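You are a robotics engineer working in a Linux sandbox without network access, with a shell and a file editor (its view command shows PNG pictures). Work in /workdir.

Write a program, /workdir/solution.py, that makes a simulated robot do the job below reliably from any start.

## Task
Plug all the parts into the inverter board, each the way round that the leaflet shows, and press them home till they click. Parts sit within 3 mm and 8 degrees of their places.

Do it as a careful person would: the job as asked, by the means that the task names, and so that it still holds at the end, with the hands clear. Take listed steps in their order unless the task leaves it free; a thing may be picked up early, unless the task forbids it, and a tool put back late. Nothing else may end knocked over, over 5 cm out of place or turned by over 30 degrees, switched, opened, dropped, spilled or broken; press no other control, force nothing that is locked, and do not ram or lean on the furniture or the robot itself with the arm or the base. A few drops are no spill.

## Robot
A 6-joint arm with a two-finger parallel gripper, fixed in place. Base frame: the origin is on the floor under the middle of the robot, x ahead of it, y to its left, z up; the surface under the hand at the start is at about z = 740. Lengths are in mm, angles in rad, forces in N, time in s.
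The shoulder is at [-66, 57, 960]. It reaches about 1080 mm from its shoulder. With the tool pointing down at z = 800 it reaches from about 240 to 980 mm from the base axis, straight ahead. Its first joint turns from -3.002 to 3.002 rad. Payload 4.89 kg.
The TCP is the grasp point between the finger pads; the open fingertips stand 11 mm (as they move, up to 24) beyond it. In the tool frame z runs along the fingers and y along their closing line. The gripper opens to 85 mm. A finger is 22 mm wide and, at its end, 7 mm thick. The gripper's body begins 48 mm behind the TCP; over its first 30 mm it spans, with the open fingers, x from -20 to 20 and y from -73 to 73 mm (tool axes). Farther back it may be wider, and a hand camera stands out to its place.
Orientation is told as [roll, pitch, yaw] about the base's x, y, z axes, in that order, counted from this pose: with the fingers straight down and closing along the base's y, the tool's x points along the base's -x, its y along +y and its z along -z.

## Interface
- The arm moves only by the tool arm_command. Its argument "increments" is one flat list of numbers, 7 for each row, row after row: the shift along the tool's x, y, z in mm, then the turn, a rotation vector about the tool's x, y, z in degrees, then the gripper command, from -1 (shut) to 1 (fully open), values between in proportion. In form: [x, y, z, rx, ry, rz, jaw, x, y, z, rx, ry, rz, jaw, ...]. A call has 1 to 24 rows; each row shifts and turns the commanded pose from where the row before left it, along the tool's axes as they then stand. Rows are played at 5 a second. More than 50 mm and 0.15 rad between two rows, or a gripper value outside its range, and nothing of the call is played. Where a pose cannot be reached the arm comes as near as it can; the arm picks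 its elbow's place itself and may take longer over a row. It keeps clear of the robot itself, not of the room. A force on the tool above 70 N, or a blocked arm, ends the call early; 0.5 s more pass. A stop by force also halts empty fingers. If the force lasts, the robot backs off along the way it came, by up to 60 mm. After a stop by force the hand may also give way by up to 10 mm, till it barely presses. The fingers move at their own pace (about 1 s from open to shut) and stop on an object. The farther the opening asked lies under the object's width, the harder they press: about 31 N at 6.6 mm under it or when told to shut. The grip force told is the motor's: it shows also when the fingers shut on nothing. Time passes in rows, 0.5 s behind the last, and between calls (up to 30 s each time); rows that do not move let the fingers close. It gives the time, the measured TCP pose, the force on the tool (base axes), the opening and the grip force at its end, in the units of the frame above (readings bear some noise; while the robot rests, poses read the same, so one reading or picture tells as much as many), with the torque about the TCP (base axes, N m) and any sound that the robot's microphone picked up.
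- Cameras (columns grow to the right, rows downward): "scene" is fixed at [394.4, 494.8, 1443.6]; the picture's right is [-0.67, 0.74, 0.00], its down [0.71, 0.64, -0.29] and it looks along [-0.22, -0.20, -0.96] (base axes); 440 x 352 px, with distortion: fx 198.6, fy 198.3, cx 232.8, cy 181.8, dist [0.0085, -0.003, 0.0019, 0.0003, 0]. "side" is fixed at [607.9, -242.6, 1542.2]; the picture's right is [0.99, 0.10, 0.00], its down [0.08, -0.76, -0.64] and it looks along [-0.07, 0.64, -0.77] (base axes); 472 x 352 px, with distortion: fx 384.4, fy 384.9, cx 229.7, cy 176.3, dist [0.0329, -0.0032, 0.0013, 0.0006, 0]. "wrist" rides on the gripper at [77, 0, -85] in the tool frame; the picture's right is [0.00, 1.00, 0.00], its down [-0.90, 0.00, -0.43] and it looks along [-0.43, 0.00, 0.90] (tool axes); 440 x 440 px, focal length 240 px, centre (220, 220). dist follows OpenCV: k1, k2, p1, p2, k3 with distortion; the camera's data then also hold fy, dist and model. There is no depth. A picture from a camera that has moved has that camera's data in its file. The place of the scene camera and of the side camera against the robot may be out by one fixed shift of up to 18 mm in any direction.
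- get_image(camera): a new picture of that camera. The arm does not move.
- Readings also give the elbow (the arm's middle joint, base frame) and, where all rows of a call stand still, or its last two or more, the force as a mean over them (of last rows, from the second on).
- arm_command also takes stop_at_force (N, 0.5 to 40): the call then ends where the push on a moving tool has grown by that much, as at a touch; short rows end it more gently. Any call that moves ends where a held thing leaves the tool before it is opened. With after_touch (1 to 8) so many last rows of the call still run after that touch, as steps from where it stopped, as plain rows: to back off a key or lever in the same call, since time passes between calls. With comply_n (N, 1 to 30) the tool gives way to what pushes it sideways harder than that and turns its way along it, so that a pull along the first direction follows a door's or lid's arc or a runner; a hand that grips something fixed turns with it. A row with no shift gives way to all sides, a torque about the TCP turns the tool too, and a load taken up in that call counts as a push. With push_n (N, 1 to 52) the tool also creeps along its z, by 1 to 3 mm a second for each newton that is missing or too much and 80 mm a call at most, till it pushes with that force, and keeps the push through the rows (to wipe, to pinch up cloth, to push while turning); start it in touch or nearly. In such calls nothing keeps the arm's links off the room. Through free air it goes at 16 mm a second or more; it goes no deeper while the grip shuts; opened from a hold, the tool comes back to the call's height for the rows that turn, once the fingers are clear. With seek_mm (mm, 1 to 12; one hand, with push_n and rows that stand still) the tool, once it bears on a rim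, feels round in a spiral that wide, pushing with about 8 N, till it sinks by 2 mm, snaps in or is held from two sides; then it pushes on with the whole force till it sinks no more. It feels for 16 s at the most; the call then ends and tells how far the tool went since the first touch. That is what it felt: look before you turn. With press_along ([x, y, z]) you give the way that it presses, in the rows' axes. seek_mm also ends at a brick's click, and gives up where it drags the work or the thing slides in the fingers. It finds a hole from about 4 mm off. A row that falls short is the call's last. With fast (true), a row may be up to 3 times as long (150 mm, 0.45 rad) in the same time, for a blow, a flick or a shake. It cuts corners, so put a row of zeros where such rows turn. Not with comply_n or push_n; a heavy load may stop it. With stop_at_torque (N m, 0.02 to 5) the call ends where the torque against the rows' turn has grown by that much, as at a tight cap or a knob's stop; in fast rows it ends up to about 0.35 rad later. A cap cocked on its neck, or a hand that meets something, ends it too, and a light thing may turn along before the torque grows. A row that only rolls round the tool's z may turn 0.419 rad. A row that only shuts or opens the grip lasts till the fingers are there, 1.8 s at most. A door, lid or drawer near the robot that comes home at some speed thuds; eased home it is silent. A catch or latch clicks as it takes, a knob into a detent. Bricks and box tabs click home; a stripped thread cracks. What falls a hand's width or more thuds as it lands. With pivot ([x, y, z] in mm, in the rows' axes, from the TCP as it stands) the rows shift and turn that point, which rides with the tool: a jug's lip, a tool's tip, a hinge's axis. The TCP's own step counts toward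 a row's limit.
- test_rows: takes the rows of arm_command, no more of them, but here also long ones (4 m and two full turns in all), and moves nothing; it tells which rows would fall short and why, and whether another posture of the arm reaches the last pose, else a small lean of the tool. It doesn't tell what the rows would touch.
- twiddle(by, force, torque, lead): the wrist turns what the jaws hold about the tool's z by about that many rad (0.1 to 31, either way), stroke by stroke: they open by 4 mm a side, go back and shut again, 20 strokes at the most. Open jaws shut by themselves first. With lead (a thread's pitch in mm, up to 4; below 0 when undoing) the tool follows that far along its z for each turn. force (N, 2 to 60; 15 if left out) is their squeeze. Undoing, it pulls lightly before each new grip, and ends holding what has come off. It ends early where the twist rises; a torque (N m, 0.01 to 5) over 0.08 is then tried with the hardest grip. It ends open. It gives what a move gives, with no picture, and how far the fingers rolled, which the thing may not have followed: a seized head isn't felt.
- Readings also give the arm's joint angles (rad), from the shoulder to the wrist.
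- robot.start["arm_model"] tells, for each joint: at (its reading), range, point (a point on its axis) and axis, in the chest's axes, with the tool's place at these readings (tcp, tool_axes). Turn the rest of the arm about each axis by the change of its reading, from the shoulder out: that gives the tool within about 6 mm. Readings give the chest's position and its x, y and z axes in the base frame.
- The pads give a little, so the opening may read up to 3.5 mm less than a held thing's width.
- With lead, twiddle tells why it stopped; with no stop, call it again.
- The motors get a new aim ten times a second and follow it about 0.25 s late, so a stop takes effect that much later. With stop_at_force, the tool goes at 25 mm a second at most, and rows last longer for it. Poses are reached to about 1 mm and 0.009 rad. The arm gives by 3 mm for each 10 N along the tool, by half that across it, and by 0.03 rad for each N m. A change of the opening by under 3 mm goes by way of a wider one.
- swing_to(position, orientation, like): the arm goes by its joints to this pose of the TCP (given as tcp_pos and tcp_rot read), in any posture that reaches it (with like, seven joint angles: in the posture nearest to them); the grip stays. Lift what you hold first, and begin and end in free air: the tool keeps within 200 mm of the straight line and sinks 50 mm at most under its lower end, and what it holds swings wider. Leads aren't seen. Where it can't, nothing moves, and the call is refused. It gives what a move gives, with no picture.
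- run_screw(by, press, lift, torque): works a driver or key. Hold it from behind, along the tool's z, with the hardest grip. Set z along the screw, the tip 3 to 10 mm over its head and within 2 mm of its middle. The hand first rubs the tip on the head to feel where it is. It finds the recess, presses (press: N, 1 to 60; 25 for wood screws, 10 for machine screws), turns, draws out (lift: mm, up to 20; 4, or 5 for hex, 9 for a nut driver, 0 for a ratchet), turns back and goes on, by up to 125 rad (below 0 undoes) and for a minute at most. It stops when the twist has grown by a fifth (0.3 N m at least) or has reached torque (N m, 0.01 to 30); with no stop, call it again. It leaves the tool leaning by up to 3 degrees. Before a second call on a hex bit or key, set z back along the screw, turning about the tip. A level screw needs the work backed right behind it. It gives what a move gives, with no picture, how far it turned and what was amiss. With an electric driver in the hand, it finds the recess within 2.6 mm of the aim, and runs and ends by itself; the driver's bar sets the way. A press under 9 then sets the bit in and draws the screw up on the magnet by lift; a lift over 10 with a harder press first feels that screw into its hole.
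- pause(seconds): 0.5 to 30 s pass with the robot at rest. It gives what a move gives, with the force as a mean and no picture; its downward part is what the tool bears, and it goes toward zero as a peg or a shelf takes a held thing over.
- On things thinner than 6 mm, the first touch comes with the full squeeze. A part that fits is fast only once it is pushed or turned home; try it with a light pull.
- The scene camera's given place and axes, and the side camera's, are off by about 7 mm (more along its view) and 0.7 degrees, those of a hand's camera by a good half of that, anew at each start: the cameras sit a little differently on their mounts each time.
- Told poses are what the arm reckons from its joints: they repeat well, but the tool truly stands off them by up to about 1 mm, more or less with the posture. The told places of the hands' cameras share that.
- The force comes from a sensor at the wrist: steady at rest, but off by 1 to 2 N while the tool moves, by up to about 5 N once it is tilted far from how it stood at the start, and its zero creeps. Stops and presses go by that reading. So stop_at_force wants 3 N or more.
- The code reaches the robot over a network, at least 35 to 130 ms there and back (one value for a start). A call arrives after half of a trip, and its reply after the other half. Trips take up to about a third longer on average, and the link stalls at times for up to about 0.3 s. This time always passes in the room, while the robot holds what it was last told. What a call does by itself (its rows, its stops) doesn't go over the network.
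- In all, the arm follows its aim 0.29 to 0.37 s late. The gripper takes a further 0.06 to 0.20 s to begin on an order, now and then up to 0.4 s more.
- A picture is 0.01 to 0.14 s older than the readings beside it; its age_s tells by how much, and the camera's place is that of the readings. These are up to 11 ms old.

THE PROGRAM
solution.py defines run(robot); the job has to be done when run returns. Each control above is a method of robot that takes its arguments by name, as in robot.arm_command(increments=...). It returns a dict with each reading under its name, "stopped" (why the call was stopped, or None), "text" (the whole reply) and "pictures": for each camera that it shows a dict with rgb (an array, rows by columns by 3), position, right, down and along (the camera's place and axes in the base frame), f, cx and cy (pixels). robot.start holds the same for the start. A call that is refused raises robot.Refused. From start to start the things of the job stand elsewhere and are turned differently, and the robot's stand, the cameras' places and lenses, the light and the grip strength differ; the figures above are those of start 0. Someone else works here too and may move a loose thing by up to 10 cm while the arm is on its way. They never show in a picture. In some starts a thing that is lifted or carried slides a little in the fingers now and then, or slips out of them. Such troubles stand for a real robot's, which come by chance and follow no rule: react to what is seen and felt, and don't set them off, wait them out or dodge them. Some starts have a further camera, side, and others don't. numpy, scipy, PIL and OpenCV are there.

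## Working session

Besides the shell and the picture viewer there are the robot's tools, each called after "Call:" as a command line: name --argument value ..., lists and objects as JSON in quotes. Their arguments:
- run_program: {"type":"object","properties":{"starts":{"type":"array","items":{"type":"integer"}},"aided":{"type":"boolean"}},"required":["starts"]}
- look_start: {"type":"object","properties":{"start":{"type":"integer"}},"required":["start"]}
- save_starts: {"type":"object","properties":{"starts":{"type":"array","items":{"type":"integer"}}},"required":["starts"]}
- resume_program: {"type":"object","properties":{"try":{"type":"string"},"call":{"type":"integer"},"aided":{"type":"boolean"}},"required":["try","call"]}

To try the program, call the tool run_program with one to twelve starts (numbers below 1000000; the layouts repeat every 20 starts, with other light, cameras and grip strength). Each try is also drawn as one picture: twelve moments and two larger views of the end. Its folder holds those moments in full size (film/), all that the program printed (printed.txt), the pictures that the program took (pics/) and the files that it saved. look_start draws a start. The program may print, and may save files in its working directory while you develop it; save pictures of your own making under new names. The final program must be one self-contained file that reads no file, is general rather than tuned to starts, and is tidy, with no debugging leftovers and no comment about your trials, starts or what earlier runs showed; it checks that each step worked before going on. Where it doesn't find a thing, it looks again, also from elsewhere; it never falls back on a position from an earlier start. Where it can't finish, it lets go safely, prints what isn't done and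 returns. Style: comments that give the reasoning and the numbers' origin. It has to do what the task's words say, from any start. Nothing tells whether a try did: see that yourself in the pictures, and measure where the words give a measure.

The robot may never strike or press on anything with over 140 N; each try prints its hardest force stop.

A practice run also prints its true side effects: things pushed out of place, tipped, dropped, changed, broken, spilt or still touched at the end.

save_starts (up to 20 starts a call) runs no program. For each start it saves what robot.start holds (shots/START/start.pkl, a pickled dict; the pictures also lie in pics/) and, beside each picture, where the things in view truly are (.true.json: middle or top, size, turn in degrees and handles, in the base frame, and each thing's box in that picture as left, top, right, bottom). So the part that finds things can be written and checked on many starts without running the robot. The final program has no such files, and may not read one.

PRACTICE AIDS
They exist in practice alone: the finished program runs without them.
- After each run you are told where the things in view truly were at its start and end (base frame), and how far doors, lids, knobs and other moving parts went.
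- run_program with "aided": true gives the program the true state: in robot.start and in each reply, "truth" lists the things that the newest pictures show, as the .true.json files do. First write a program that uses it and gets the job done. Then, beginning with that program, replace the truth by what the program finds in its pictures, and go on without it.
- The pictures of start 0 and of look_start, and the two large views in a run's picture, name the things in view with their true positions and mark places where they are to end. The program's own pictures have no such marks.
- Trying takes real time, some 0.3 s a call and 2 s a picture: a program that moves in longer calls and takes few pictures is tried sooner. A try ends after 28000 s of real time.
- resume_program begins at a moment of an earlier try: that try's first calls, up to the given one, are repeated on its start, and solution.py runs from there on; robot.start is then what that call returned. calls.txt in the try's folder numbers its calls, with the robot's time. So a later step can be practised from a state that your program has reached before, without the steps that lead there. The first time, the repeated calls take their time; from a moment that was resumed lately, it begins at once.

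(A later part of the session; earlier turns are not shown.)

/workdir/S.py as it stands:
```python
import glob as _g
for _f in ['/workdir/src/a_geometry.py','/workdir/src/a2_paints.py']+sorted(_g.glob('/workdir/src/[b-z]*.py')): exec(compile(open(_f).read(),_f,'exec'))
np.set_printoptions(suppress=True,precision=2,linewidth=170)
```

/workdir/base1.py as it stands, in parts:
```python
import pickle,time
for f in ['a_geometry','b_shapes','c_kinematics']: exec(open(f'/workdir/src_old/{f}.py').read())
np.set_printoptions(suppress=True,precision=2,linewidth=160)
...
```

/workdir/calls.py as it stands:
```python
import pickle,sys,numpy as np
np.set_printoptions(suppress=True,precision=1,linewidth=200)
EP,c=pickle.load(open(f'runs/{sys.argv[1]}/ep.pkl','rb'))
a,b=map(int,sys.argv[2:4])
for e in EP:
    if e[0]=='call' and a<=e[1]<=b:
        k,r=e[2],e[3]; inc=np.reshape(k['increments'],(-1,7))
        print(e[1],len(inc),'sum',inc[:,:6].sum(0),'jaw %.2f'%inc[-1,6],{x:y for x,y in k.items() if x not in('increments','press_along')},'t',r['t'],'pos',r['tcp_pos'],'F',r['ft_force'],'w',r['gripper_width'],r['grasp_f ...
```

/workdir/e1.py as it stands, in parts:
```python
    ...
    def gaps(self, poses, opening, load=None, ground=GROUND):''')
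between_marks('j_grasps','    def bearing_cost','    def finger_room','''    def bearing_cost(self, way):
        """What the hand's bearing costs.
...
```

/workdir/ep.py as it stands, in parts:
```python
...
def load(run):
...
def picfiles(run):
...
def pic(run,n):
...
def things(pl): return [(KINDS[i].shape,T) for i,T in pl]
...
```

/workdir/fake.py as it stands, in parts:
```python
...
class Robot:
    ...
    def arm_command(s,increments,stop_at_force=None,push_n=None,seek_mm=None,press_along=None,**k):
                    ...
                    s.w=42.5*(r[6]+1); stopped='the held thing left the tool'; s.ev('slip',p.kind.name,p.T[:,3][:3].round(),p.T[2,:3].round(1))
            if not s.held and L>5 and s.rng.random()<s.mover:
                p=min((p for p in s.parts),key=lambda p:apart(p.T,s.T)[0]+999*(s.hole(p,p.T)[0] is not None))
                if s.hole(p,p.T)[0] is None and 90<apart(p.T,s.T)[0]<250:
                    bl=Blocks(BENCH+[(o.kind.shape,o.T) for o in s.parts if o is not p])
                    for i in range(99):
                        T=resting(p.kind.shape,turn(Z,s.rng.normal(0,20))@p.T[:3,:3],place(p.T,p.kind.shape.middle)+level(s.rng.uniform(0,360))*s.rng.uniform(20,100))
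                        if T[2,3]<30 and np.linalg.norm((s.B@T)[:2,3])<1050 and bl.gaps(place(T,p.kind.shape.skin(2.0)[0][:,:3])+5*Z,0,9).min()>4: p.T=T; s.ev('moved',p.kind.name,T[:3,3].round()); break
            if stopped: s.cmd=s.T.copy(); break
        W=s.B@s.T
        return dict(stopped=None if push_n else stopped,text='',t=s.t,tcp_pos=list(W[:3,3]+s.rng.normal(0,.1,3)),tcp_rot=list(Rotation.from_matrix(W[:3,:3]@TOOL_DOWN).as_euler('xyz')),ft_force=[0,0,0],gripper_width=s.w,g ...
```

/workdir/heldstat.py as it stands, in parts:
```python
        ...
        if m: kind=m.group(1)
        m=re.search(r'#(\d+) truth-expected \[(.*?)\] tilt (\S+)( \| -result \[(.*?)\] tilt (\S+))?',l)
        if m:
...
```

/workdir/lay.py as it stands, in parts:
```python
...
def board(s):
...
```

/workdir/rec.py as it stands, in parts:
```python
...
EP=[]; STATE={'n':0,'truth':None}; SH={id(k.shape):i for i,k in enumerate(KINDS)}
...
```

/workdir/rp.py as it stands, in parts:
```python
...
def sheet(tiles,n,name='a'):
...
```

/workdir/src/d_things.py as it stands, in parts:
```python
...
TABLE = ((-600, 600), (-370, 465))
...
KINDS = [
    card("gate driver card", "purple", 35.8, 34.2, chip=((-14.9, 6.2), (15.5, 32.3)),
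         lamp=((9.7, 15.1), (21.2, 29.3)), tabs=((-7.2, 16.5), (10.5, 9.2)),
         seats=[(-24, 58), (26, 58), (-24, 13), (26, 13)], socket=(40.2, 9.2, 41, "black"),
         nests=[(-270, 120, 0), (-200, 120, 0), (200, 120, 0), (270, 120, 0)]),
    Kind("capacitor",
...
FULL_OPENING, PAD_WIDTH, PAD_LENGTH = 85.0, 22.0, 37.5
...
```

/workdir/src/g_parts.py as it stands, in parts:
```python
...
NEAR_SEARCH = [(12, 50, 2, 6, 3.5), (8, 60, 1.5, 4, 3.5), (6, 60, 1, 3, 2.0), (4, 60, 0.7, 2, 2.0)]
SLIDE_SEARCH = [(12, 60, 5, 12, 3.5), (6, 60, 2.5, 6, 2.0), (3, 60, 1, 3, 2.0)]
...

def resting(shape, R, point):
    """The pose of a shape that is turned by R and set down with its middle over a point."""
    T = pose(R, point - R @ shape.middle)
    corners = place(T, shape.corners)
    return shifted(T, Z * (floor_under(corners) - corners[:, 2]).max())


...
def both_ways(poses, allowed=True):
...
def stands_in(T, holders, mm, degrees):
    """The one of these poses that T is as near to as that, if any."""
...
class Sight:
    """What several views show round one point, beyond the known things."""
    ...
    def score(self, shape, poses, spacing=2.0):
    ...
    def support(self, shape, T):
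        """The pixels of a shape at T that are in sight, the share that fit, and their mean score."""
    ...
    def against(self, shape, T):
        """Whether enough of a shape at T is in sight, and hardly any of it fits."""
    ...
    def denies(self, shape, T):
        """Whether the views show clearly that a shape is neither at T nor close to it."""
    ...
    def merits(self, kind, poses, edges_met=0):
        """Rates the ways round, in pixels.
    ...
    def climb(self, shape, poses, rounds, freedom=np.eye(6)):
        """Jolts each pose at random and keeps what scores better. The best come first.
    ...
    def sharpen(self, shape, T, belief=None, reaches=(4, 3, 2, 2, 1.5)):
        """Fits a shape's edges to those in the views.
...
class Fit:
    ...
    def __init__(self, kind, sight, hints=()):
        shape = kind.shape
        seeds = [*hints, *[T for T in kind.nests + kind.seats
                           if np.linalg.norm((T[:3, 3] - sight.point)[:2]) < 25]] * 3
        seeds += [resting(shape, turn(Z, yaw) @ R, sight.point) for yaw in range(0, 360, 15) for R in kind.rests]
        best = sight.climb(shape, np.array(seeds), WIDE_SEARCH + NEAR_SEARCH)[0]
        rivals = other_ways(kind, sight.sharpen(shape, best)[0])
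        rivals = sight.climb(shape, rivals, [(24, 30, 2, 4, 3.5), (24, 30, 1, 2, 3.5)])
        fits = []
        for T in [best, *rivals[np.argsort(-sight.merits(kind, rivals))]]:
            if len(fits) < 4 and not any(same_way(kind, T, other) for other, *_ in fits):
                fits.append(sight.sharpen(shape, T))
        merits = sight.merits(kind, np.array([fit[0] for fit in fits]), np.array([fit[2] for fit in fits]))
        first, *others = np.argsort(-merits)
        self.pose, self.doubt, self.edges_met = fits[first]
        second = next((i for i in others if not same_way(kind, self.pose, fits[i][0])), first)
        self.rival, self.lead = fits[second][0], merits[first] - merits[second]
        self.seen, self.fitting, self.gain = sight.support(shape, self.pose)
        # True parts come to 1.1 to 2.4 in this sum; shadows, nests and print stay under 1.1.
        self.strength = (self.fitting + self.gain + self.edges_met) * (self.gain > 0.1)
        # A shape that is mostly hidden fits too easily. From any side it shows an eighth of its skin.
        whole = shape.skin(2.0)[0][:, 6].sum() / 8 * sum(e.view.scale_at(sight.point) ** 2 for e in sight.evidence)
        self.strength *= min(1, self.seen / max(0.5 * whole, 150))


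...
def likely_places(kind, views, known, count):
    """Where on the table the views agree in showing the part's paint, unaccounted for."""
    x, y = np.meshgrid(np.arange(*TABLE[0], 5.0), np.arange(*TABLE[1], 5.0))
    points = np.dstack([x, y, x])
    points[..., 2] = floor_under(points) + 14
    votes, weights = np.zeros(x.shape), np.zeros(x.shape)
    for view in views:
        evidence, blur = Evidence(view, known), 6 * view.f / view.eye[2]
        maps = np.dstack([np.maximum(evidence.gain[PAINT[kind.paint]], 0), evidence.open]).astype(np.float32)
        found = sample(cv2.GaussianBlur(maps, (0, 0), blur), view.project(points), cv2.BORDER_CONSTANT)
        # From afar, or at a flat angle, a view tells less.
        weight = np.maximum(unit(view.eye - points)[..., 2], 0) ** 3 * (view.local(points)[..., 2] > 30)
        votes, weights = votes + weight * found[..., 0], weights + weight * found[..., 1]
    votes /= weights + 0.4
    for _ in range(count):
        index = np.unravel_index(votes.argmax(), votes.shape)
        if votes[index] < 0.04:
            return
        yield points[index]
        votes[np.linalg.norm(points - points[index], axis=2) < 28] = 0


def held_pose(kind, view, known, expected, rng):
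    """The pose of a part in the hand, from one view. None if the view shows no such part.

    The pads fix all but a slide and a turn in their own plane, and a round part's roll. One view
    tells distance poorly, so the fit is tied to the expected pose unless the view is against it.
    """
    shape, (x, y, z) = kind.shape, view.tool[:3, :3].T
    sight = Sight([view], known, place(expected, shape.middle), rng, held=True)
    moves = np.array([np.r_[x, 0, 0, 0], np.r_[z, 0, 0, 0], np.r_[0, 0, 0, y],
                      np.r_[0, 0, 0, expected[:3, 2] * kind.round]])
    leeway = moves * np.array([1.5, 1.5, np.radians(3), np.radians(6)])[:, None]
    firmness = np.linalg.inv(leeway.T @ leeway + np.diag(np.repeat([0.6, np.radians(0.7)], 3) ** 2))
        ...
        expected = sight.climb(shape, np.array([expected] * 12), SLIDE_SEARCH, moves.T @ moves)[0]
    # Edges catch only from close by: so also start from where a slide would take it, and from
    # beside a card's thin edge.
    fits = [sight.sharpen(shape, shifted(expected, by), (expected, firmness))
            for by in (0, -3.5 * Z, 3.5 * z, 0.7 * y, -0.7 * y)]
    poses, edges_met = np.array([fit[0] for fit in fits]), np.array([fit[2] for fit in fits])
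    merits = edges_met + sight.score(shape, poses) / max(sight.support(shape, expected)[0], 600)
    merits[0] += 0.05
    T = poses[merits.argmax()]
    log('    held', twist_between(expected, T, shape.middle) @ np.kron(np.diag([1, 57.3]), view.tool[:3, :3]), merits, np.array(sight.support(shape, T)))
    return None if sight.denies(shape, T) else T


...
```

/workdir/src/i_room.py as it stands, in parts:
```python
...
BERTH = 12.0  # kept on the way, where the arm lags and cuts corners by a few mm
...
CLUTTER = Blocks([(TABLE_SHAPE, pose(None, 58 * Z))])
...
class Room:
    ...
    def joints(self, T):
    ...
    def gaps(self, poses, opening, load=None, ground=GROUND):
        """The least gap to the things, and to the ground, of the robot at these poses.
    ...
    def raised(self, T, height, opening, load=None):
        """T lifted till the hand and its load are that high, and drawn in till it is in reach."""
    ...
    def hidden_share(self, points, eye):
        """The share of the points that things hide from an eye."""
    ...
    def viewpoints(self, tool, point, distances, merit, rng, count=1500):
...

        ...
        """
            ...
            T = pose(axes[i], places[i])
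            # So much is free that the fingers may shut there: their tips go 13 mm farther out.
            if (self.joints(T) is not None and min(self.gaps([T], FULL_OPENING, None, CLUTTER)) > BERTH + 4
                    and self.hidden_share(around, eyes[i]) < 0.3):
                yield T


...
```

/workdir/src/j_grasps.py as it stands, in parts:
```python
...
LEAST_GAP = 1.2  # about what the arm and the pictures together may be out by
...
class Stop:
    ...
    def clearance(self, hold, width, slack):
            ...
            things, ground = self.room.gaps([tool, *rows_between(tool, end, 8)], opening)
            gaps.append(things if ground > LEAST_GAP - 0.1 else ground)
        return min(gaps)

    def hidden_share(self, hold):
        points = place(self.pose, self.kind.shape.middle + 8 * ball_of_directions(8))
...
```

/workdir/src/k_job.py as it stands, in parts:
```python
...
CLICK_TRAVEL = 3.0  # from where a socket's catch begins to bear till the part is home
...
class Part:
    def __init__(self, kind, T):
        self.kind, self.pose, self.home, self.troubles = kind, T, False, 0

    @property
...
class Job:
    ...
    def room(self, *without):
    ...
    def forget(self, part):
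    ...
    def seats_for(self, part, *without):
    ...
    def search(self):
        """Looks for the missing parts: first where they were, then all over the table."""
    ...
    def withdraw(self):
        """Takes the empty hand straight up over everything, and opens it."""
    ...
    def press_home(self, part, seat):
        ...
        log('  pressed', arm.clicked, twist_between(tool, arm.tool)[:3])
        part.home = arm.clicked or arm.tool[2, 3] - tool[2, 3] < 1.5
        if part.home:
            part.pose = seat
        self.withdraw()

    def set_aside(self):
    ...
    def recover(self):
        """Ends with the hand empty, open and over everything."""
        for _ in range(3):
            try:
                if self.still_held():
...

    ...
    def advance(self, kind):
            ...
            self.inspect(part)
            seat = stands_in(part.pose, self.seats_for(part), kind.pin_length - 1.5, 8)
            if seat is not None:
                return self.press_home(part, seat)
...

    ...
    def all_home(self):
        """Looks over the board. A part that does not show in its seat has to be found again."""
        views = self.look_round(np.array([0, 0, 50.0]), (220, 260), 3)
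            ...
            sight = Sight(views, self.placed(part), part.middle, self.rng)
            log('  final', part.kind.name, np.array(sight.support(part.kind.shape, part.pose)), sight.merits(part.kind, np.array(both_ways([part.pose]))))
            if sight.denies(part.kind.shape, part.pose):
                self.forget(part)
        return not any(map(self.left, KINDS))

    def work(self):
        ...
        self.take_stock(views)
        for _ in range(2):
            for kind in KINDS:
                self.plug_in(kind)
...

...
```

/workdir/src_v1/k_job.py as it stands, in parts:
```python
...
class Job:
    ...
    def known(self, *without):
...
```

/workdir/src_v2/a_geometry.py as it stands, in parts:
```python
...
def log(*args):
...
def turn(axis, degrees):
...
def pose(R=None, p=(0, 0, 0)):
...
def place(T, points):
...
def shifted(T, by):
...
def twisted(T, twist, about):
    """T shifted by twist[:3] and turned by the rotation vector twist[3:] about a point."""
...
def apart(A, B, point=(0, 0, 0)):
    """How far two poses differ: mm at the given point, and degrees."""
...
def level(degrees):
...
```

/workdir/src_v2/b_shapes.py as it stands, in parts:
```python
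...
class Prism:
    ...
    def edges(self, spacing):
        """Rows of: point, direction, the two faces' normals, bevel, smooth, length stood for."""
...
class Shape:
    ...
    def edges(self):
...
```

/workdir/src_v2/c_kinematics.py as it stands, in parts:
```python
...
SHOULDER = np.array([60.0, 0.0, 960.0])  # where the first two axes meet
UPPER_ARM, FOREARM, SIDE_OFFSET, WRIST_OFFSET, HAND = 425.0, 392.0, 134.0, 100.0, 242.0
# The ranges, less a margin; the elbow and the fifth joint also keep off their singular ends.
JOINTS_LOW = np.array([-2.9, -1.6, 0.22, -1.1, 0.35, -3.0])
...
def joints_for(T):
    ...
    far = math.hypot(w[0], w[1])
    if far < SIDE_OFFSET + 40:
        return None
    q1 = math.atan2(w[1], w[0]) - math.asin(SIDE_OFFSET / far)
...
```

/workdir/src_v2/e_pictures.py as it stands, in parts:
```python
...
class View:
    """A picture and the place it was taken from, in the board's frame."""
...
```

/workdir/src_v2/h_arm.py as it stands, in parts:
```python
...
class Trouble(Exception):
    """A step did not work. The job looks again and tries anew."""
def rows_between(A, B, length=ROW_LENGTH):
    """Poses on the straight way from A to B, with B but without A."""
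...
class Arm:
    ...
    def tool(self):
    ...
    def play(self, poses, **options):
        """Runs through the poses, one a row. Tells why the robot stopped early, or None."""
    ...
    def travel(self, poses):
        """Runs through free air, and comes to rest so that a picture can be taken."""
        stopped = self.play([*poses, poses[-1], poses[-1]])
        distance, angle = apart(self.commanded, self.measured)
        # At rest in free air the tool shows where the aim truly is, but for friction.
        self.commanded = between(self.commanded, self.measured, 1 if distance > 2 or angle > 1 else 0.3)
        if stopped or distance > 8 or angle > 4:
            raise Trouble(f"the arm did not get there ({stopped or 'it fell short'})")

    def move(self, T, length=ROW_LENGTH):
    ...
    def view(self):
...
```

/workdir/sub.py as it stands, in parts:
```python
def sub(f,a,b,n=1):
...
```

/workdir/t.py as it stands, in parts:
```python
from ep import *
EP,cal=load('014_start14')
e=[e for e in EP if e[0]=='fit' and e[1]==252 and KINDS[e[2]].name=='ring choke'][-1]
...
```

```bash
cd /workdir; export OMP_NUM_THREADS=1; grep -h "truth-expected" runs/01[34]_start*/log.txt | python3 -c "
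import sys,re,numpy as np
for l in sys.stdin:
    m=re.search(r'truth-expected \[(.*?)\] tilt (\S+)',l)
    if m:
        e=np.array(m.group(1).split(),float)
        if 3<np.linalg.norm(e)<30: print(l.strip()[:120])
" | tail -32
cat > test_held.py <<'E'
from ep import *
import S,re
S.log=lambda *a:None
def variants(kind,view,known,expected,rng):
    shape, (x,y,z) = kind.shape, view.tool[:3, :3].T
    sight = Sight([view], known, place(expected, shape.middle), rng, held=True)
    moves = np.array([np.r_[x, 0, 0, 0], np.r_[z, 0, 0, 0], np.r_[0, 0, 0, y], np.r_[0, 0, 0, expected[:3, 2] * kind.round]])
    leeway = moves * np.array([1.5, 1.5, np.radians(3), np.radians(6)])[:, None]
    firm = np.linalg.inv(leeway.T @ leeway + np.diag(np.repeat([0.6, np.radians(0.7)], 3) ** 2))
    if sight.against(shape, expected):
        expected = sight.climb(shape, np.array([expected] * 12), SLIDE_SEARCH, moves.T @ moves)[0]
    n=max(sight.support(shape, expected)[0], 600)
    @functools.cache
    def fit(a,b,c,tie):
        by=-a*Z+b*z+c*y
        T,_,e=sight.sharpen(shape,shifted(expected,by),(shifted(expected,tie*(by-c*y)),firm))
        return T,e+sight.score(shape,T[None])[0]/n
    def pick(opts,bonus=0.05,per=0):
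        F=[fit(*o) for o in opts]; m=[f[1]-per*(o[0]+o[1]) for f,o in zip(F,opts)]; m[0]+=bonus
        return F[int(np.argmax(m))][0]
    base=[(0,0,0,0),(0,0,0.7,0),(0,0,-0.7,0)]
    A=base+[(3.5,0,0,0),(0,3.5,0,0)]
    B=base+[(3.5,0,0,1),(0,3.5,0,1),(7,0,0,1),(0,7,0,1)]
    C=A+[(7,0,0,1),(0,7,0,1)]
    D=A+[(7,0,0,.6),(0,7,0,.6)]
    return [pick(A),pick(B),pick(B,.05,.01),pick(C),pick(C,0.03,.015),pick(D),pick(D,.03,.015),pick(B,0.03,.02)]
rng=np.random.default_rng(0); R=[]
for run in sys.argv[2:]:
    run='014_start'+run; EP,cal=load(run); last=-9
    err={int(m.group(1)):np.linalg.norm(np.array(m.group(2).split(),float)) for m in re.finditer(r'#(\d+) truth-expected \[(.*?)\]',open(f'runs/{run}/log.txt').read())}
    for e in EP:
        if e[0]=='held':
            first=e[1]-last>6; last=e[1]
            if not first or e[6] is None or err.get(e[1],9)>2: continue
            k=KINDS[e[2]]; v=View(pic(run,e[1]),e[3][0][1],cal); true=e[5]; ax=v.tool[:3,:3]
            for slide in (0,1,2):
                d=(Z if rng.random()<0.5 else -ax[:,2])*[0,rng.uniform(2,5),rng.uniform(5,9)][slide]
                ex=twisted(true,np.r_[d,ax[:,1]*np.radians(rng.uniform(-4,4))*(slide>0)],place(true,k.shape.middle))
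                out=variants(k,v,things(e[4]),ex,rng)
                tip=-k.pin_length*Z
                R.append((run,e[1],k.name,slide,[(np.linalg.norm((place(T,tip)-place(true,tip))@true[:3,:2]),abs((place(T,tip)-place(true,tip))@true[:3,2]),apart(T,true)[1]) for T in out]))
pickle.dump(R,open(sys.argv[1],'wb'))
E
(python3 test_held.py h1.pkl 15 11 3 6 8 & python3 test_held.py h2.pkl 9 14 16 18 19; wait); python3 - <<'E'
import pickle,numpy as np
np.set_printoptions(suppress=True,precision=2,linewidth=200)
R=pickle.load(open('/workdir/h1.pkl','rb'))+pickle.load(open('/workdir/h2.pkl','rb'))
for s in (0,1,2):
    a=np.array([r[4] for r in R if r[3]==s]); print('slide',s,len(a)); print(' side mean',a[...,0].mean(0),' >2:',(a[...,0]>2).sum(0)); print(' z mean',a[...,1].mean(0),' >2.5:',(a[...,1]>2.5).sum(0))
E
```

```text
#60 truth-expected [3.6 -0.62 15.5] tilt 1/2 | -result [3.8 -0.52 15.5] tilt 1/2
#62 truth-expected [4.2 -0.60 15.4] tilt 2/2 | -result [4.1 -0.62 15.4] tilt 2/2
#66 truth-expected [4.1 -0.20 16.1] tilt 2/2 | -result [3.8 -0.23 16.2] tilt 2/2
#68 truth-expected [3.7 -0.26 15.7] tilt 2/2 | -result [3.9 -0.28 15.6] tilt 2/2
#71 truth-expected [4.9 -0.15 16.1] tilt 3/2 | -result [4.9 -0.27 16.0] tilt 3/2
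#73 truth-expected [4.7 -0.36 16.0] tilt 2/2 | -result [4.7 -0.39 16.0] tilt 2/2
#77 truth-expected [3.7 -0.16 15.4] tilt 2/2 | -result [3.5 -0.15 15.7] tilt 2/2
#79 truth-expected [3.9 -0.59 16.0] tilt 2/2 | -result [4.0 -0.63 16.0] tilt 2/2
#81 truth-expected [4.1 -0.70 15.9] tilt 2/2 | -result [4.2 -0.67 15.9] tilt 2/2
#85 truth-expected [4.0 -0.22 16.1] tilt 2/2 | -result [4.0 -0.17 16.1] tilt 2/2
#552 truth-expected [-0.95 -2.95 -1.43] tilt 4/1 | -result [-1.00 -2.75 -1.12] tilt 4/1
#42 truth-expected [0.10 0.53 -4.5] tilt 3/0 | -result [-0.26 0.61 2.09] tilt 3/3
#91 truth-expected [-0.75 0.42 -2.94] tilt 1/0 | -result [-1.02 0.39 -2.76] tilt 1/0
#93 truth-expected [-1.47 0.77 -2.95] tilt 1/1 | -result [-1.41 0.78 -2.59] tilt 1/1
#397 truth-expected [0.53 0.72 -4.0] tilt 1/0 | -result [1.00 0.70 0.78] tilt 1/1
#92 truth-expected [-2.98 0.23 0.74] tilt 1/0 | -result [-2.44 0.31 1.36] tilt 1/1
#94 truth-expected [-3.0 0.01 0.88] tilt 1/1 | -result [-2.60 0.02 0.96] tilt 1/1
#350 truth-expected [-0.95 0.77 -3.2] tilt 3/0 | -result [-0.46 0.39 1.14] tilt 3/4
#159 truth-expected [0.48 -0.79 11.8] tilt 0/1 | -result [0.71 -1.79 1.19] tilt 0/4
#166 truth-expected [0.98 -3.3 10.5] tilt 1/1 | -result [-0.60 0.63 -0.35] tilt 1/5
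#581 truth-expected [1.50 -0.92 3.4] tilt 5/1 | -result [1.68 -0.88 3.9] tilt 5/1
#586 truth-expected [0.95 -0.07 4.1] tilt 1/1 | -result [0.54 -0.15 4.0] tilt 1/1
#588 truth-expected [0.68 -0.14 4.2] tilt 1/1 | -result [0.68 -0.09 4.2] tilt 1/1
#590 truth-expected [0.56 -0.60 5.1] tilt 1/1 | -result [0.63 -0.63 5.3] tilt 1/1
#595 truth-expected [0.95 -0.27 5.0] tilt 2/2 | -result [0.84 -0.32 4.8] tilt 2/2
#235 truth-expected [2.45 -0.69 1.64] tilt 90/90 | -result [2.34 -0.64 2.47] tilt 90/90
#483 truth-expected [-1.34 -0.39 -7.8] tilt 1/0 | -result [-0.61 -0.55 -7.8] tilt 1/0
#486 truth-expected [0.10 -0.25 -8.0] tilt 1/1 | -result [0.29 -0.39 -7.7] tilt 1/1
#489 truth-expected [-0.47 -0.92 -7.0] tilt 2/1 | -result [0.94 -0.72 -4.3] tilt 2/1
#492 truth-expected [0.86 -0.25 -4.9] tilt 1/1 | -result [0.84 -0.12 -2.45] tilt 1/1
#635 truth-expected [-0.78 -0.26 -3.3] tilt 90/90 | -result [-0.60 0.03 0.31] tilt 90/88
#421 truth-expected [-0.40 2.36 -2.26] tilt 2/0 | -result [-0.21 1.91 0.64] tilt 2/2
slide 0 156
 side mean [0.64 0.68 0.66 0.64 0.63 0.64 0.63 0.66]  >2: [2 6 4 2 2 2 2 4]
 z mean [0.59 1.49 0.85 1.42 0.77 0.99 0.7  0.72]  >2.5: [ 0 25  9 19  4 14  4  6]
slide 1 156
 side mean [0.95 0.78 0.79 0.89 0.92 0.88 0.94 0.82]  >2: [10  7  7 11 11 11  9  7]
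 z mean [1.37 1.42 1.3  1.66 1.57 1.11 1.21 1.11]  >2.5: [23 31 26 40 33 11 15 17]
slide 2 156
 side mean [1.75 0.98 1.02 1.   1.09 1.09 1.15 1.07]  >2: [46 14 15 15 21 16 22 19]
 z mean [4.89 1.02 1.19 1.09 1.44 1.45 1.98 1.6 ]  >2.5: [126   9  14  12  22  29  39  26]
```

```bash
cd /workdir; grep -B2 -A2 "touched early" runs/014_start*/log.txt | grep -v "held \|lined up" | cut -c1-150; python3 - <<'E'
import re,glob,numpy as np,collections
D=collections.defaultdict(list)
for f in sorted(glob.glob('/workdir/runs/014_start*/log.txt')):
    L=open(f).read().splitlines()
    for i,l in enumerate(L):
        m=re.match(r'^([a-z ]+) \d+$',l)
        if m: kind=m.group(1)
        m=re.match(r'  plan (\w+)',l)
        if m: use=m.group(1)
        m=re.match(r'  touch (\w+) (\w+) \[(.*?)\]',l)
        if m:
            h=float(m.group(3).split()[2]); nxt=[]
            for x in L[i+1:i+6]:
                if x.startswith('  seek'): nxt.append('S'+('!' if ' True [' in x else ''))
                elif x.startswith('  pushed'): nxt.append('P'+('!' if 'True' in x else ''))
                else: break
            D[kind,use].append('%.1f%s'%(h,('!' if m.group(2)=='True' else '')+''.join(nxt)))
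for k,v in D.items(): print(k,' '.join(v))
E
python3 -c "
from S import *
print([(k.name,k.pin_length) for k in KINDS])"
```

```text
runs/014_start11/log.txt-      #483 truth-expected [-1.34 -0.39 -7.8] tilt 1/0 | -result [-0.61 -0.55 -7.8] tilt 1/0
runs/014_start11/log.txt:  touched early 5.859294099504311
runs/014_start11/log.txt-      #486 truth-expected [0.10 -0.25 -8.0] tilt 1/1 | -result [0.29 -0.39 -7.7] tilt 1/1
runs/014_start11/log.txt:  touched early 5.739261404337327
runs/014_start11/log.txt-      #489 truth-expected [-0.47 -0.92 -7.0] tilt 2/1 | -result [0.94 -0.72 -4.3] tilt 2/1
runs/014_start11/log.txt:  touched early 4.17091576899265
runs/014_start11/log.txt-      #492 truth-expected [0.86 -0.25 -4.9] tilt 1/1 | -result [0.84 -0.12 -2.45] tilt 1/1
--
runs/014_start8/log.txt-      #208 truth-expected [-0.76 1.11 -0.39] tilt 1/0 | -result [-0.62 0.98 0.34] tilt 1/1
runs/014_start8/log.txt:  touched early 27.4756139341317
runs/014_start8/log.txt-      #211 truth-expected [3.7 3.3 -32.6] tilt 12/1 | -result [5.6 0.53 -16.9] tilt 12/3
('gate driver card', 'seat') 8.1S! 6.7S! 5.8S! 5.6S! 4.8PP! 5.1PP! 6.6S! 7.0S! 5.4PP! 5.2PP! 4.7PP! 6.3S! 5.2PP! 4.5PP! 6.1S! 5.5PP! 4.3PP! 7.0S! 7.2S! 7.1S! 6.1S! 4.0PP! 4.1PP! 5.0PP! 5.0PP! 4.7PP! 6.1S! 5.7S! 5.0PP! 4.3PP! 5.6S! 4.8PP! 4.9PP! 4.7PP! 5.2PP! 4.4PP! 5.8S! 5.3PP! 3.8PP! 5.6S!
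('capacitor', 'seat') 3.2PP! 4.9S! 4.6S! 4.6S! 3.2PP! 6.6S! 4.3S! 3.7S! 3.6S! 3.2P! 4.7S! 4.5S! 4.1S! 4.2S! 4.5S! 3.4PP! 2.8P! 3.2PP! 4.5S! 6.1S! 5.9S! 4.6S! 5.1S! 4.5S! 3.7S! 5.6S! 3.1PP! 5.4S! 4.1S! 5.3S!
('current sensor', 'seat') 7.7S! 5.3S! 3.3P! 1.8PP! 5.9S! 4.4S! 6.5S! 4.9S! 5.2S! 3.6P!
('ring choke', 'seat') 9.1SPPP! 6.2S! 3.9P! 4.7S! 6.6S! 4.7S! 4.9S! 3.5PP! 5.8S! 6.2S!
('control card', 'seat') 6.3S! 5.9S! 5.6S! 5.7S! 9.1S! 5.6S! 6.0S! 5.7S! 6.9S! 6.3S!
('relay', 'seat') 5.1PP! 4.9PP! 5.6PPP! 6.6SPPP! 5.8PP! 6.1SPP! 5.3PP! 5.7PPP!
('fuse', 'seat') 10.1S! 6.4PP! 6.6PP! 6.2PP! 5.2PP! 5.7PP! 5.8PP! 5.3PP! 6.3PP! 7.9PP! 11.5S! 6.4PP! 5.6PP! 6.8PP! 5.0PP! 5.3PP! 7.4PP! 7.1PPP! 10.7S! 4.7PP!
('green terminal block', 'seat') 8.5SPP 6.6S! 5.6PP! 5.6PP! 5.7PP! 4.6PPP! 5.9PP! 6.1S! 6.6S! 5.6PP!
('orange terminal block', 'seat') 5.8PP! 7.8S! 5.1PP! 4.6PP! 5.3PP! 4.6PP! 5.0PP! 4.2PP! 8.1S! 4.0PP!
('orange terminal block', 'nest') 7.4S
('current sensor', 'nest') -0.9
[('gate driver card', np.float64(8.0)), ('capacitor', np.float64(6.0)), ('current sensor', np.float64(6.6)), ('ring choke', np.float64(6.6)), ('control card', np.float64(8.0)), ('relay', np.float64(8.6)), ('fuse', np.float64(11.6)), ('green terminal block', np.float64(8.5)), ('orange terminal block', np.float64(8.5))]
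```

```bash
cd /workdir; grep -B12 -A22 "touched early 27" runs/014_start8/log.txt | cut -c1-170; python3 calls.py 014_start8 205 216 110 | cut -c1-260; export OMP_NUM_THREADS=1; cat > t.py <<'E'
from ep import *
run='014_start8'; ks=[k for k in sorted(picfiles(run)) if 203<=k<=226][:6]; print(ks)
sheet([pic(run,k)['rgb'] for k in ks],3)
E
python3 t.py
```

```text
  seek stopped in row 1: it sank and bears again, or is held from two sides; the commanded pose i True [0.65 -0.39 0.83 0.39 -0.18 0.38] [0.07 0.64 0.50]
capacitor 384
  fit 1 [-222 180 22.4] [0.01 -0.00 1.00] dbt,lead,str [0.94 67.5 2.26]
  fit 2 [-222 180 22.8] [0.00 0.00 1.00] dbt,lead,str [0.25 1359 2.12]
  fit 3 [-222 180 22.8] [0.01 -0.01 1.00] dbt,lead,str [0.21 1405 2.22]
      #198 truth-inspected [0.04 0.21 0.29] tilt 0/1
  plan seat [-94.0 11.0 38.0] 4.3 30.0 [6.0 6.0] lean [14.0 15.0]
  last look [0.01 0.14 0.39 0.24 0.25 -0.17] [0.81 0.93 0.52]
  at part False [-0.61 0.44 -0.55]
  width 29.5 30.0 [-1.27 0.00 0.20]
    held [-0.01 -0.06 0.76 0.07 0.08 1.13] [0.93 0.89 0.63 0.80 0.85] [5035 0.72 0.33]
      #208 truth-expected [-0.76 1.11 -0.39] tilt 1/0 | -result [-0.62 0.98 0.34] tilt 1/1
  touched early 27.4756139341317
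    held [0.68 -0.23 -0.14 0.25 1.99 -0.39] [0.05 -0.03 -0.04 -0.03 -0.02] [3640 0.48 -0.27]
      #211 truth-expected [3.7 3.3 -32.6] tilt 12/1 | -result [5.6 0.53 -16.9] tilt 12/3
capacitor: the capacitor is not in the hand as it was; looking again.
capacitor 428
  found capacitor [-89.8 13.7 58.8] [-0.19 -0.10 0.98] [1.88 0.86 0.33 0.70]
  fit 1 [-90.0 13.3 59.8] [-0.18 -0.12 0.98] dbt,lead,str [0.78 107 1.83]
  fit 2 [-89.9 13.2 58.9] [-0.19 -0.10 0.98] dbt,lead,str [0.23 1042 1.75]
  fit 3 [-89.6 13.1 58.9] [-0.18 -0.10 0.98] dbt,lead,str [0.20 952 1.73]
      #227 truth-inspected [-0.29 1.27 0.12] tilt 12/12
  plan seat [-94.0 11.0 38.0] 4.3 30.0 [6.0 6.0] lean [14.0 15.0]
  last look [0.28 0.07 0.02 0.16 -0.39 0.03] [0.77 0.73 0.05]
  at part False [-0.12 -0.27 0.32]
  width 29.9 30.0 [-1.06 -0.07 0.30]
    held [-0.45 -0.14 1.51 0.62 0.91 -0.10] [0.83 0.70 0.57 0.72 0.75] [4915 0.44 0.07]
      #238 truth-expected [-0.19 1.45 0.26] tilt 1/0 | -result [-0.05 1.49 1.84] tilt 1/1
    held [-0.07 0.06 0.15 -0.08 0.31 -0.29] [0.74 0.47 0.44 0.69 0.70] [4913 0.49 0.05]
      #240 truth-expected [-0.57 1.26 0.99] tilt 1/1 | -result [-0.63 1.30 1.15] tilt 1/1
  lined up shift [-0.25 -0.07 0.28] off [0.80 -0.63 -0.45 0.24 -0.03 0.51] aim-tool [-0.54 0.72 0.00]
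  before touch [-0.47 0.39 8.5 0.18 0.06 -0.01]
  touch True False [-0.60 0.55 3.1 0.29 -0.06 0.02] [0.14 -0.42 0.40]
  pushed False 1.7962768736263612 [-0.42 -2.83 10.4]
  pushed True 4.892351434416582 [-0.56 -4.2 11.5]
205 1 sum [-0.  0. -0.  0. -0. -0.] jaw -1.00 {} t 413.6 pos [622.2, 651.3, 792.1] F [-0.8, 1.0, 0.3] w 29.5 28.3  None
206 5 sum [  4.    0.2 -15.5   0.   -0.    0. ] jaw -1.00 {} t 415.3 pos [622.1, 650.9, 809.0] F [-0.2, 0.5, -0.9] w 29.5 28.4  None
207 18 sum [-148.8 -104.5 -105.3  -15.5   -0.1   67.4] jaw -1.00 {} t 419.7 pos [591.5, 439.6, 874.2] F [-1.1, -0.7, -0.3] w 29.5 28.6  None
209 10 sum [-10.7  -0.3  39.6  -0.1  -0.1  -1.1] jaw -1.00 {'stop_at_force': 5.0} t 421.8 pos [591.7, 439.9, 858.1] F [-0.6, -0.4, 2.8] w 0.0 23.7 stopped in row 6: the force on the tool changed by as much as was asked; the commanded pose now lies on the ro No
210 3 sum [ 1.   0.  -3.9 -0.  -0.   0. ] jaw -1.00 {} t 423.1 pos [591.9, 440.0, 861.2] F [-1.2, -0.5, 0.0] w 0.0 23.3  None
212 3 sum [ 0.  0. -0.  0. -0.  0.] jaw -1.00 {} t 424.8 pos [591.9, 440.0, 861.2] F [-1.2, -0.6, -0.1] w 0.0 23.3  None
213 3 sum [  5.5   0.1 -20.6   0.    0.    0. ] jaw -1.00 {} t 426.2 pos [591.5, 439.7, 882.6] F [-1.0, 0.1, -0.7] w 0.0 22.7  None
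214 1 sum [ 0.  0. -0.  0.  0. -0.] jaw 1.00 {} t 428.3 pos [591.7, 439.7, 882.6] F [-0.8, -0.5, -0.5] w 85.3 0.1  None
215 4 sum [ 16.8 -55.2 -61.3  -0.1 -15.2  -0.2] jaw 1.00 {} t 429.9 pos [539.2, 457.5, 946.1] F [-0.8, 0.1, -0.3] w 85.3 0.1  None
[208, 211, 216, 218, 220, 222]
```

View /workdir/v/a.png

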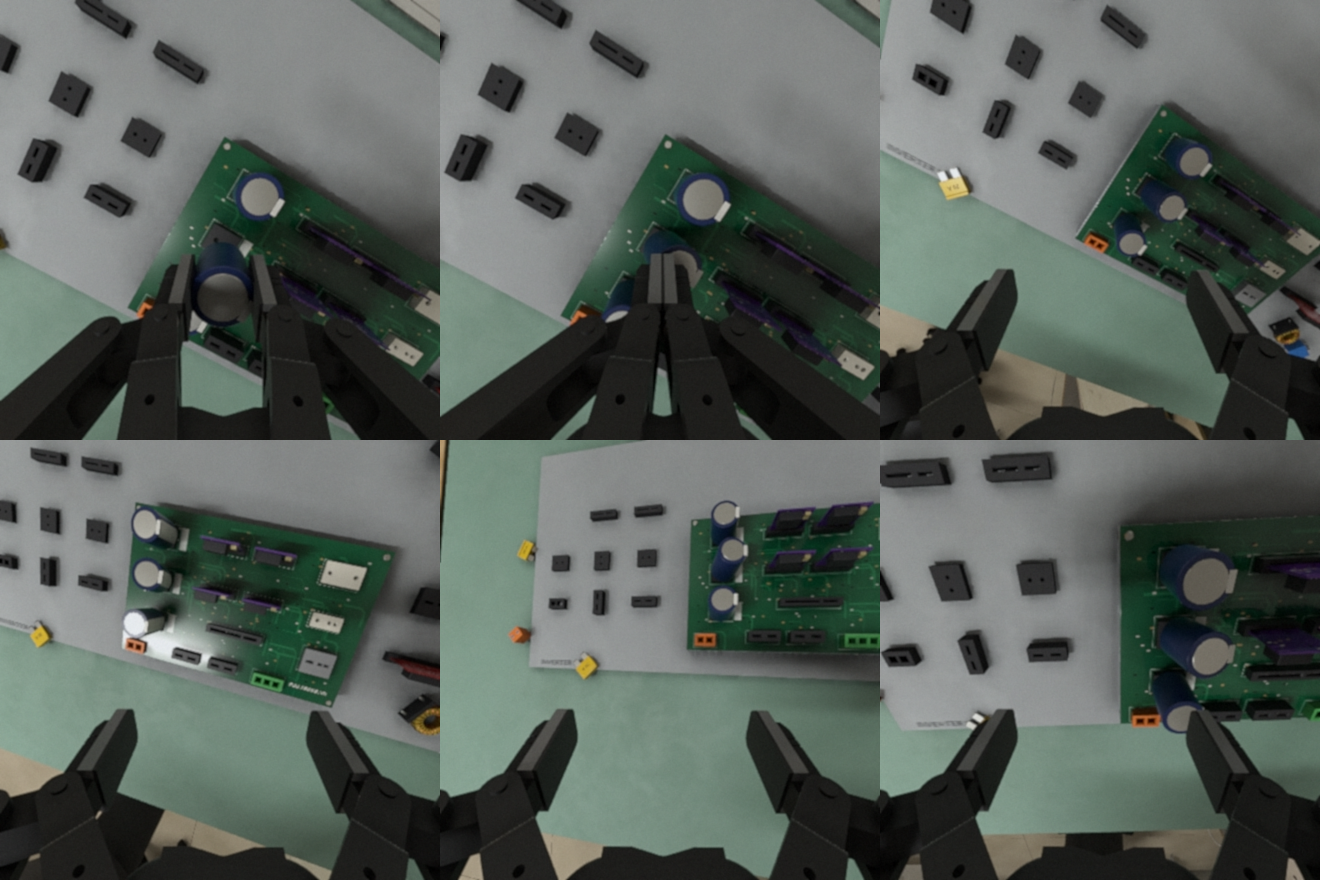

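```bash
cd /workdir; export OMP_NUM_THREADS=1; cat > test_final.py <<'E'
from ep import *
import S
S.log=lambda *a:None
rng=np.random.default_rng(0); R=[]
for run in sys.argv[2:]:
    EP,cal=load(run); ks=sorted(picfiles(run))[-3:]; views=[View(pic(run,k),85,cal) for k in ks]
    last=[e for e in EP if e[0]=='held'][-1]; known=things(last[4])
    k=KINDS[last[2]]; known.append((k.shape,min(both_ways(k.seats,k.reversible),key=lambda s:sum(apart(s,last[5])))))
    for i,(sh,T) in enumerate(known):
        kind=[k for k in KINDS if k.shape is sh][0]
        if stands_in(T,both_ways(kind.seats),1,1) is None: continue
        sight=Sight(views,known[:i]+known[i+1:],place(T,sh.middle),rng)
        out=[]
        for fake in (0,1):
            # fake: the model is told that the seat is tilted by 7 degrees about one edge
            E_=T if not fake else T@pose(turn(level(rng.uniform(0,360)),7),1.5*Z)
            A=sight.sharpen(sh,E_); B=sight.sharpen(sh,sight.climb(sh,np.array([E_]*12),NEAR_SEARCH)[0])
            top=kind.height*Z
            out.append([(np.linalg.norm(place(F,top)-place(E_,top)),np.degrees(np.arccos(min(1,F[:3,2]@E_[:3,2]))),e,d) for F,d,e in (A,B)])
        R.append((run,kind.name,T[:2,3],out))
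pickle.dump(R,open(sys.argv[1],'wb'))
E
(python3 test_final.py h1.pkl 014_start{15,11,3,6,8} 013_start{1,2,4} & python3 test_final.py h2.pkl 014_start{16,18,19} 013_start{5,7,10,12,17}; wait); python3 - <<'E'
import pickle,numpy as np
np.set_printoptions(suppress=True,precision=1,linewidth=200)
R=pickle.load(open('/workdir/h1.pkl','rb'))+pickle.load(open('/workdir/h2.pkl','rb'))
for name in dict.fromkeys(r[1] for r in R):
    a=np.array([r[3] for r in R if r[1]==name])
    print(name[:8],len(a),'OK top A',np.percentile(a[:,0,0,0],[50,90,100]),'B',np.percentile(a[:,0,1,0],[50,90,100]),'ang B',np.percentile(a[:,0,1,1],[50,90,100]),'| off top A',np.percentile(a[:,1,0,0],[0,10,50]),'B',np.percentile(a[:,1,1,0],[0,10,50]),'ang',np.percentile(a[:,1,1,1],[0,10,50]))
print([np.array(r[3][0]) for r in R if r[0]=='014_start6' and r[1]=='capacitor'])
E
```

```text
gate dri 64 OK top A [0.6 1.2 2.4] B [0.7 1.3 2.7] ang B [0.8 1.8 3.8] | off top A [0.2 0.8 1.3] B [3.3 3.9 4.4] ang [5.1 5.7 6.8]
current  16 OK top A [0.8 1.  1. ] B [0.8 1.1 1.2] ang B [1.1 1.7 2.1] | off top A [0.2 0.5 1.5] B [3.1 3.3 3.6] ang [4.2 5.4 6.1]
ring cho 16 OK top A [0.6 1.  1. ] B [0.8 1.1 1.7] ang B [1.1 1.7 2.1] | off top A [0.3 0.5 1.2] B [4.5 4.7 5.3] ang [5.6 5.7 6.9]
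control  16 OK top A [0.6 0.9 1.6] B [0.6 1.2 1.7] ang B [0.8 1.3 1.4] | off top A [0.3 0.5 1.3] B [4.8 4.9 5.4] ang [5.5 6.2 7.5]
fuse 32 OK top A [0.5 0.8 1.2] B [0.8 1.5 2.8] ang B [ 3.6  7.4 10.5] | off top A [0.9 1.6 2.3] B [2.1 2.3 2.8] ang [1.9 3.4 6.6]
green te 16 OK top A [1.  1.5 1.9] B [1.2 1.8 2.7] ang B [1.6 3.1 5.2] | off top A [0.3 0.7 1.7] B [1.5 2.  2.7] ang [4.2 4.7 7.3]
capacito 48 OK top A [0.6 1.2 2.7] B [0.6 1.1 5.2] ang B [0.5 1.2 6.9] | off top A [0.5 0.9 1.4] B [3.9 4.5 5.1] ang [4.8 6.6 7.1]
relay 16 OK top A [1.1 1.7 2.3] B [1.3 2.  2.3] ang B [1.3 2.7 5.6] | off top A [0.4 1.1 1.4] B [2.6 3.  3.3] ang [4.6 5.  7.2]
orange t 16 OK top A [0.8 1.6 2.2] B [0.9 1.7 2.3] ang B [2.8 4.  4.6] | off top A [1.1 1.5 2.1] B [2.3 2.3 2.6] ang [3.3 4.1 8.1]
[array([[1.3, 0.7, 0.5, 0.3],
       [5.2, 6.9, 0.8, 0.2]]), array([[0.5, 0.5, 0.8, 0.2],
       [0.5, 0.7, 0.8, 0.2]]), array([[0.8, 0.4, 0.8, 0.2],
       [0.7, 0.7, 0.8, 0.2]])]
```

```bash
cd /workdir; cat sub.py; cat > e2.py <<'E'
from sub import sub
sub('g_parts','''        self.strength = (self.fitting + self.gain + self.edges_met) * (self.gain > 0.1)
''','''        # Any large dark thing fits a dark part's paint, but meets under a quarter of its edges.
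        self.strength = ((self.fitting + self.gain + self.edges_met) * (self.gain > 0.1) *
                         (self.edges_met > 0.25) * on_table(place(self.pose, shape.middle)))
''')
sub('g_parts','''def resting(shape''','''def on_table(points):
    """Whether points are over the table, clear of its rim, and no higher than a part can lie."""
    low, high = np.transpose([*TABLE, (-70, 150)])
    return ((points > low + 30) & (points < high - 30)).all(-1)


def resting(shape''')
sub('g_parts','''    votes /= weights + 0.4
''','''    votes *= on_table(points) / (weights + 0.4)
''')
sub('g_parts','''    # Edges catch only from close by: so also start from where a slide would take it, and from
    # beside a card's thin edge.
    fits = [sight.sharpen(shape, shifted(expected, by), (expected, firmness))
            for by in (0, -3.5 * Z, 3.5 * z, 0.7 * y, -0.7 * y)]
''','''    # Edges catch only from close by: so also start from beside a card's thin edge, and from where
    # a slide would take it. The farther that is, the better it has to fit.
    starts = np.array([0 * y, 0.7 * y, -0.7 * y, -3.5 * Z, 3.5 * z, -7 * Z, 7 * z])
    ties, handicaps = (0, 0, 0, 0, 0, 0.6, 0.6), (0, 0.03, 0.03, 0.08, 0.08, 0.13, 0.13)
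    fits = [sight.sharpen(shape, shifted(expected, by), (shifted(expected, tie * by), firmness))
            for by, tie in zip(starts, ties)]
''')
sub('g_parts','''    merits[0] += 0.05
    T = poses[merits.argmax()]
''','''    T = poses[np.argmax(merits - handicaps)]
''')
sub('c_kinematics','''    if far < SIDE_OFFSET + 40:
''','''    if min(far, math.hypot(*(T[:2, 3] - SHOULDER[:2]))) < NEAREST:
''')
sub('c_kinematics','''# The ranges, less''','''NEAREST = 230.0  # the shoulder's housing sweeps 200 mm round the column; the hand keeps out of that
# The ranges, less''')
sub('i_room','''            # So much is free that the fingers may shut there: their tips go 13 mm farther out.
            if (self.joints(T) is not None and min(self.gaps([T], FULL_OPENING, None, CLUTTER)) > BERTH + 4
                    and self.hidden_share(around, eyes[i]) < 0.3):
''','''            # The fingers must be free to shut there, too.
            if (all(min(self.gaps([T], opening, None, CLUTTER)) > BERTH for opening in (FULL_OPENING, 40, 0))
                    and self.hidden_share(around, eyes[i]) < 0.3):
''')
sub('j_grasps','''            gaps.append(things if ground > LEAST_GAP - 0.1 else ground)
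        return min(gaps)
''','''            gaps.append(things if ground > LEAST_GAP - 0.1 else ground)
        # Higher up it has to keep the berth of a route, as from the walls.
        return min(*gaps, self.room.gaps([self.room.raised(away, 125, width)], width)[0] - BERTH)
''')
sub('h_arm','''        stopped = self.play([*poses, poses[-1], poses[-1]])
''','''        way = [self.aim, *poses]
        stopped = self.play([*poses, poses[-1], poses[-1]])
''')
sub('h_arm','''        if stopped or distance > 8 or angle > 4:
            raise Trouble(f"the arm did not get there ({stopped or 'it fell short'})")
''','''        if stopped:
            raise Trouble(f"the arm was stopped ({stopped})")
        if distance > 8 or angle > 4:
            # The robot keeps clear of itself and may be in a corner now. The way it came is open.
            back = way[np.argmin([sum(apart(T, self.tool)) for T in way])::-1]
            self.play(rows_between(self.aim, back[0]) + back)
            raise Trouble("the arm fell short of its goal")
''')
sub('k_job','''        self.kind, self.pose, self.home, self.troubles = kind, T, False, 0
''','''        self.kind, self.pose, self.home, self.pressed, self.troubles = kind, T, False, False, 0
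''')
sub('k_job','''        part.home = arm.clicked or arm.tool[2, 3] - tool[2, 3] < 1.5
        if part.home:
            part.pose = seat
        self.withdraw()
''','''        if not arm.clicked and arm.tool[2, 3] - tool[2, 3] > CLICK_TRAVEL - 1:
            raise Trouble(f"the {kind.name} could not be pressed home")
        part.pose, part.home, part.pressed = seat, True, True
        self.withdraw()
''')
sub('k_job','''            seat = stands_in(part.pose, self.seats_for(part), kind.pin_length - 1.5, 8)
''','''            # One that stands in its socket is pressed, unless it leans much: then it is taken out
            # and put in anew. Where the one fails, the other gets its turn.
            seat = stands_in(part.pose, self.seats_for(part), kind.pin_length - 1, (9, 14, 0)[part.troubles % 3])
''')
sub('k_job','''        """Looks over the board. A part that does not show in its seat has to be found again."""''','''        """Looks over the board. A part that has gone is to be found again, one that leans to be pressed."""''')
sub('k_job','''            log('  final', part.kind.name, np.array(sight.support(part.kind.shape, part.pose)), sight.merits(part.kind, np.array(both_ways([part.pose]))))
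            if sight.denies(part.kind.shape, part.pose):
                self.forget(part)
''','''            shape, top = part.kind.shape, part.kind.height * Z
            seen = sight.sharpen(shape, sight.climb(shape, np.array([part.pose] * 12), NEAR_SEARCH)[0])[0]
            log('  final', part.kind.name, np.array(sight.support(shape, part.pose)), place(seen, top) - place(part.pose, top))
            if sight.denies(shape, part.pose):
                self.forget(part)
            # From here the top of a part that is home seldom shows more than 2 mm out of place.
            elif np.linalg.norm(place(seen, top) - place(part.pose, top)) > 2.4 and not part.pressed:
                part.home, part.troubles = False, 0
''')
sub('k_job','''        for _ in range(2):
            for kind in KINDS:''','''        for _ in range(3):
            for kind in KINDS:''')
E
python3 e2.py; cat src/a_geometry.py | head -40; sed -n 20,75p fake.py | head -5; cat sim.py
```

```text
def sub(f,a,b,n=1):
    f='/workdir/src/'+f+'.py'; s=open(f).read(); assert s.count(a)>=1,(f,a); open(f,'w').write(s.replace(a,b) if n==0 else s.replace(a,b,n))
import functools
import itertools
import math

import cv2
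import numpy as np
from scipy.spatial import ConvexHull, KDTree
from scipy.spatial.transform import Rotation

# ======================================================================================
# Poses: 4 x 4 matrices, lengths in mm
# ======================================================================================

X, Y, Z = np.eye(3)
TOOL_DOWN = np.diag([-1.0, 1.0, -1.0])  # the tool's axes at roll = pitch = yaw = 0


def log(*args):
    print(*args)


def unit(v):
    v = np.asarray(v, float)
    return v / np.maximum(np.linalg.norm(v, axis=-1, keepdims=True), 1e-12)


def turn(axis, degrees):
    return cv2.Rodrigues(unit(axis) * np.radians(degrees))[0]


def pose(R=None, p=(0, 0, 0)):
    T = np.eye(4)
    if R is not None:
        T[:3, :3] = R
    T[:3, 3] = p
    return T


def inverse(T):
    return pose(T[:3, :3].T, -T[:3, :3].T @ T[:3, 3])
                if d>=0: continue
                a=Q[:,2]>10
                if not a.any(): continue
                if not a.all():
                    A,B=Q[a][:,None],Q[~a][None]; Q=np.vstack([Q[a],(A+(B-A)*((A[...,2:]-10)/(A[...,2:]-B[...,2:]))).reshape(-1,3)])
import sys,time,os; sys.path.insert(0,'/workdir'); os.makedirs('/tmp/w',exist_ok=True); os.chdir('/tmp/w')
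import fake,S,numpy as np
kw=dict(a.split('=') for a in sys.argv[1:] if '=' in a); kw={k:eval(v) for k,v in kw.items()}
for n in [int(a) for a in sys.argv[1:] if '=' not in a]:
    r=fake.Robot(n,**kw); t=time.time(); S.run(r)
    print('RESULT',n,kw,'seated',sum(p.seated for p in r.parts),'/',len(r.parts),'sim %.0f real %.0f calls %d pics %d'%(r.t,time.time()-t,r.calls,r.pics),[e[0] for e in r.events],flush=True)
```

```bash
cd /workdir; python3 - <<'E'
import re,glob,numpy as np,collections
np.set_printoptions(suppress=True,precision=0,linewidth=200)
D=collections.defaultdict(list); I=collections.defaultdict(list)
for f in sorted(glob.glob('/workdir/runs/01[34]_start*/log.txt')):
    L=open(f).read().splitlines()
    for i,l in enumerate(L):
        m=re.match(r'^([a-z ]+) \d+$',l)
        if m: kind=m.group(1)
        m=re.match(r'  final ([a-z ]+) \[(.*?)\] \[(.*?)\]',l)
        if m: a=np.array(m.group(3).split(),float); D[m.group(1)].append(a[0]-a[1])
        if 'truth-inspected' in l:
            m=re.match(r'  fit (\d).*str \[(.*?)\]',L[i-1])
            if m: I[kind].append((int(m.group(1)),float(m.group(2).split()[1])))
for k,v in D.items(): a=np.array(I[k]); print(k,np.sort(v)[:6],np.median(v),'| views',np.bincount(a[:,0].astype(int)),'lead',np.sort(a[:,1])[:4])
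E
```

```text
gate driver card [273. 303. 311. 313. 329. 331.] 503.0 | views [ 0  0  0 89] lead [612. 614. 715. 739.]
ring choke [0. 0. 0. 0. 0. 0.] 0.0 | views [ 0  0  0 64] lead [567. 572. 576. 585.]
control card [498. 522. 564. 579. 597. 599.] 724.5 | views [ 0  0  0 23] lead [1272. 1306. 1326. 1481.]
fuse [-12.  -1.   0.   0.   0.   0.] 0.0 | views [ 0  0  0 79] lead [241. 309. 333. 340.]
green terminal block [  0.  10.  11.  71.  82. 133.] 171.5 | views [ 0  0  0 27] lead [271. 302. 360. 372.]
orange terminal block [-1.  0.  0.  0.  0.  0.] 1.5 | views [ 0  0  0 28] lead [145. 181. 197. 202.]
capacitor [416. 520. 690. 711. 715. 748.] 1099.0 | views [ 0  0  0 72  1  1] lead [104. 384. 661. 662.]
relay [358. 362. 510. 587. 594. 667.] 778.55 | views [ 0  0  0 18  0  1  2  0  0  2] lead [  0.   0.   0. 256.]
current sensor [148. 154. 194. 197. 220. 231.] 278.5 | views [ 0  0  0 19  9  7  1  2  2  2] lead [70. 80. 81. 82.]
```

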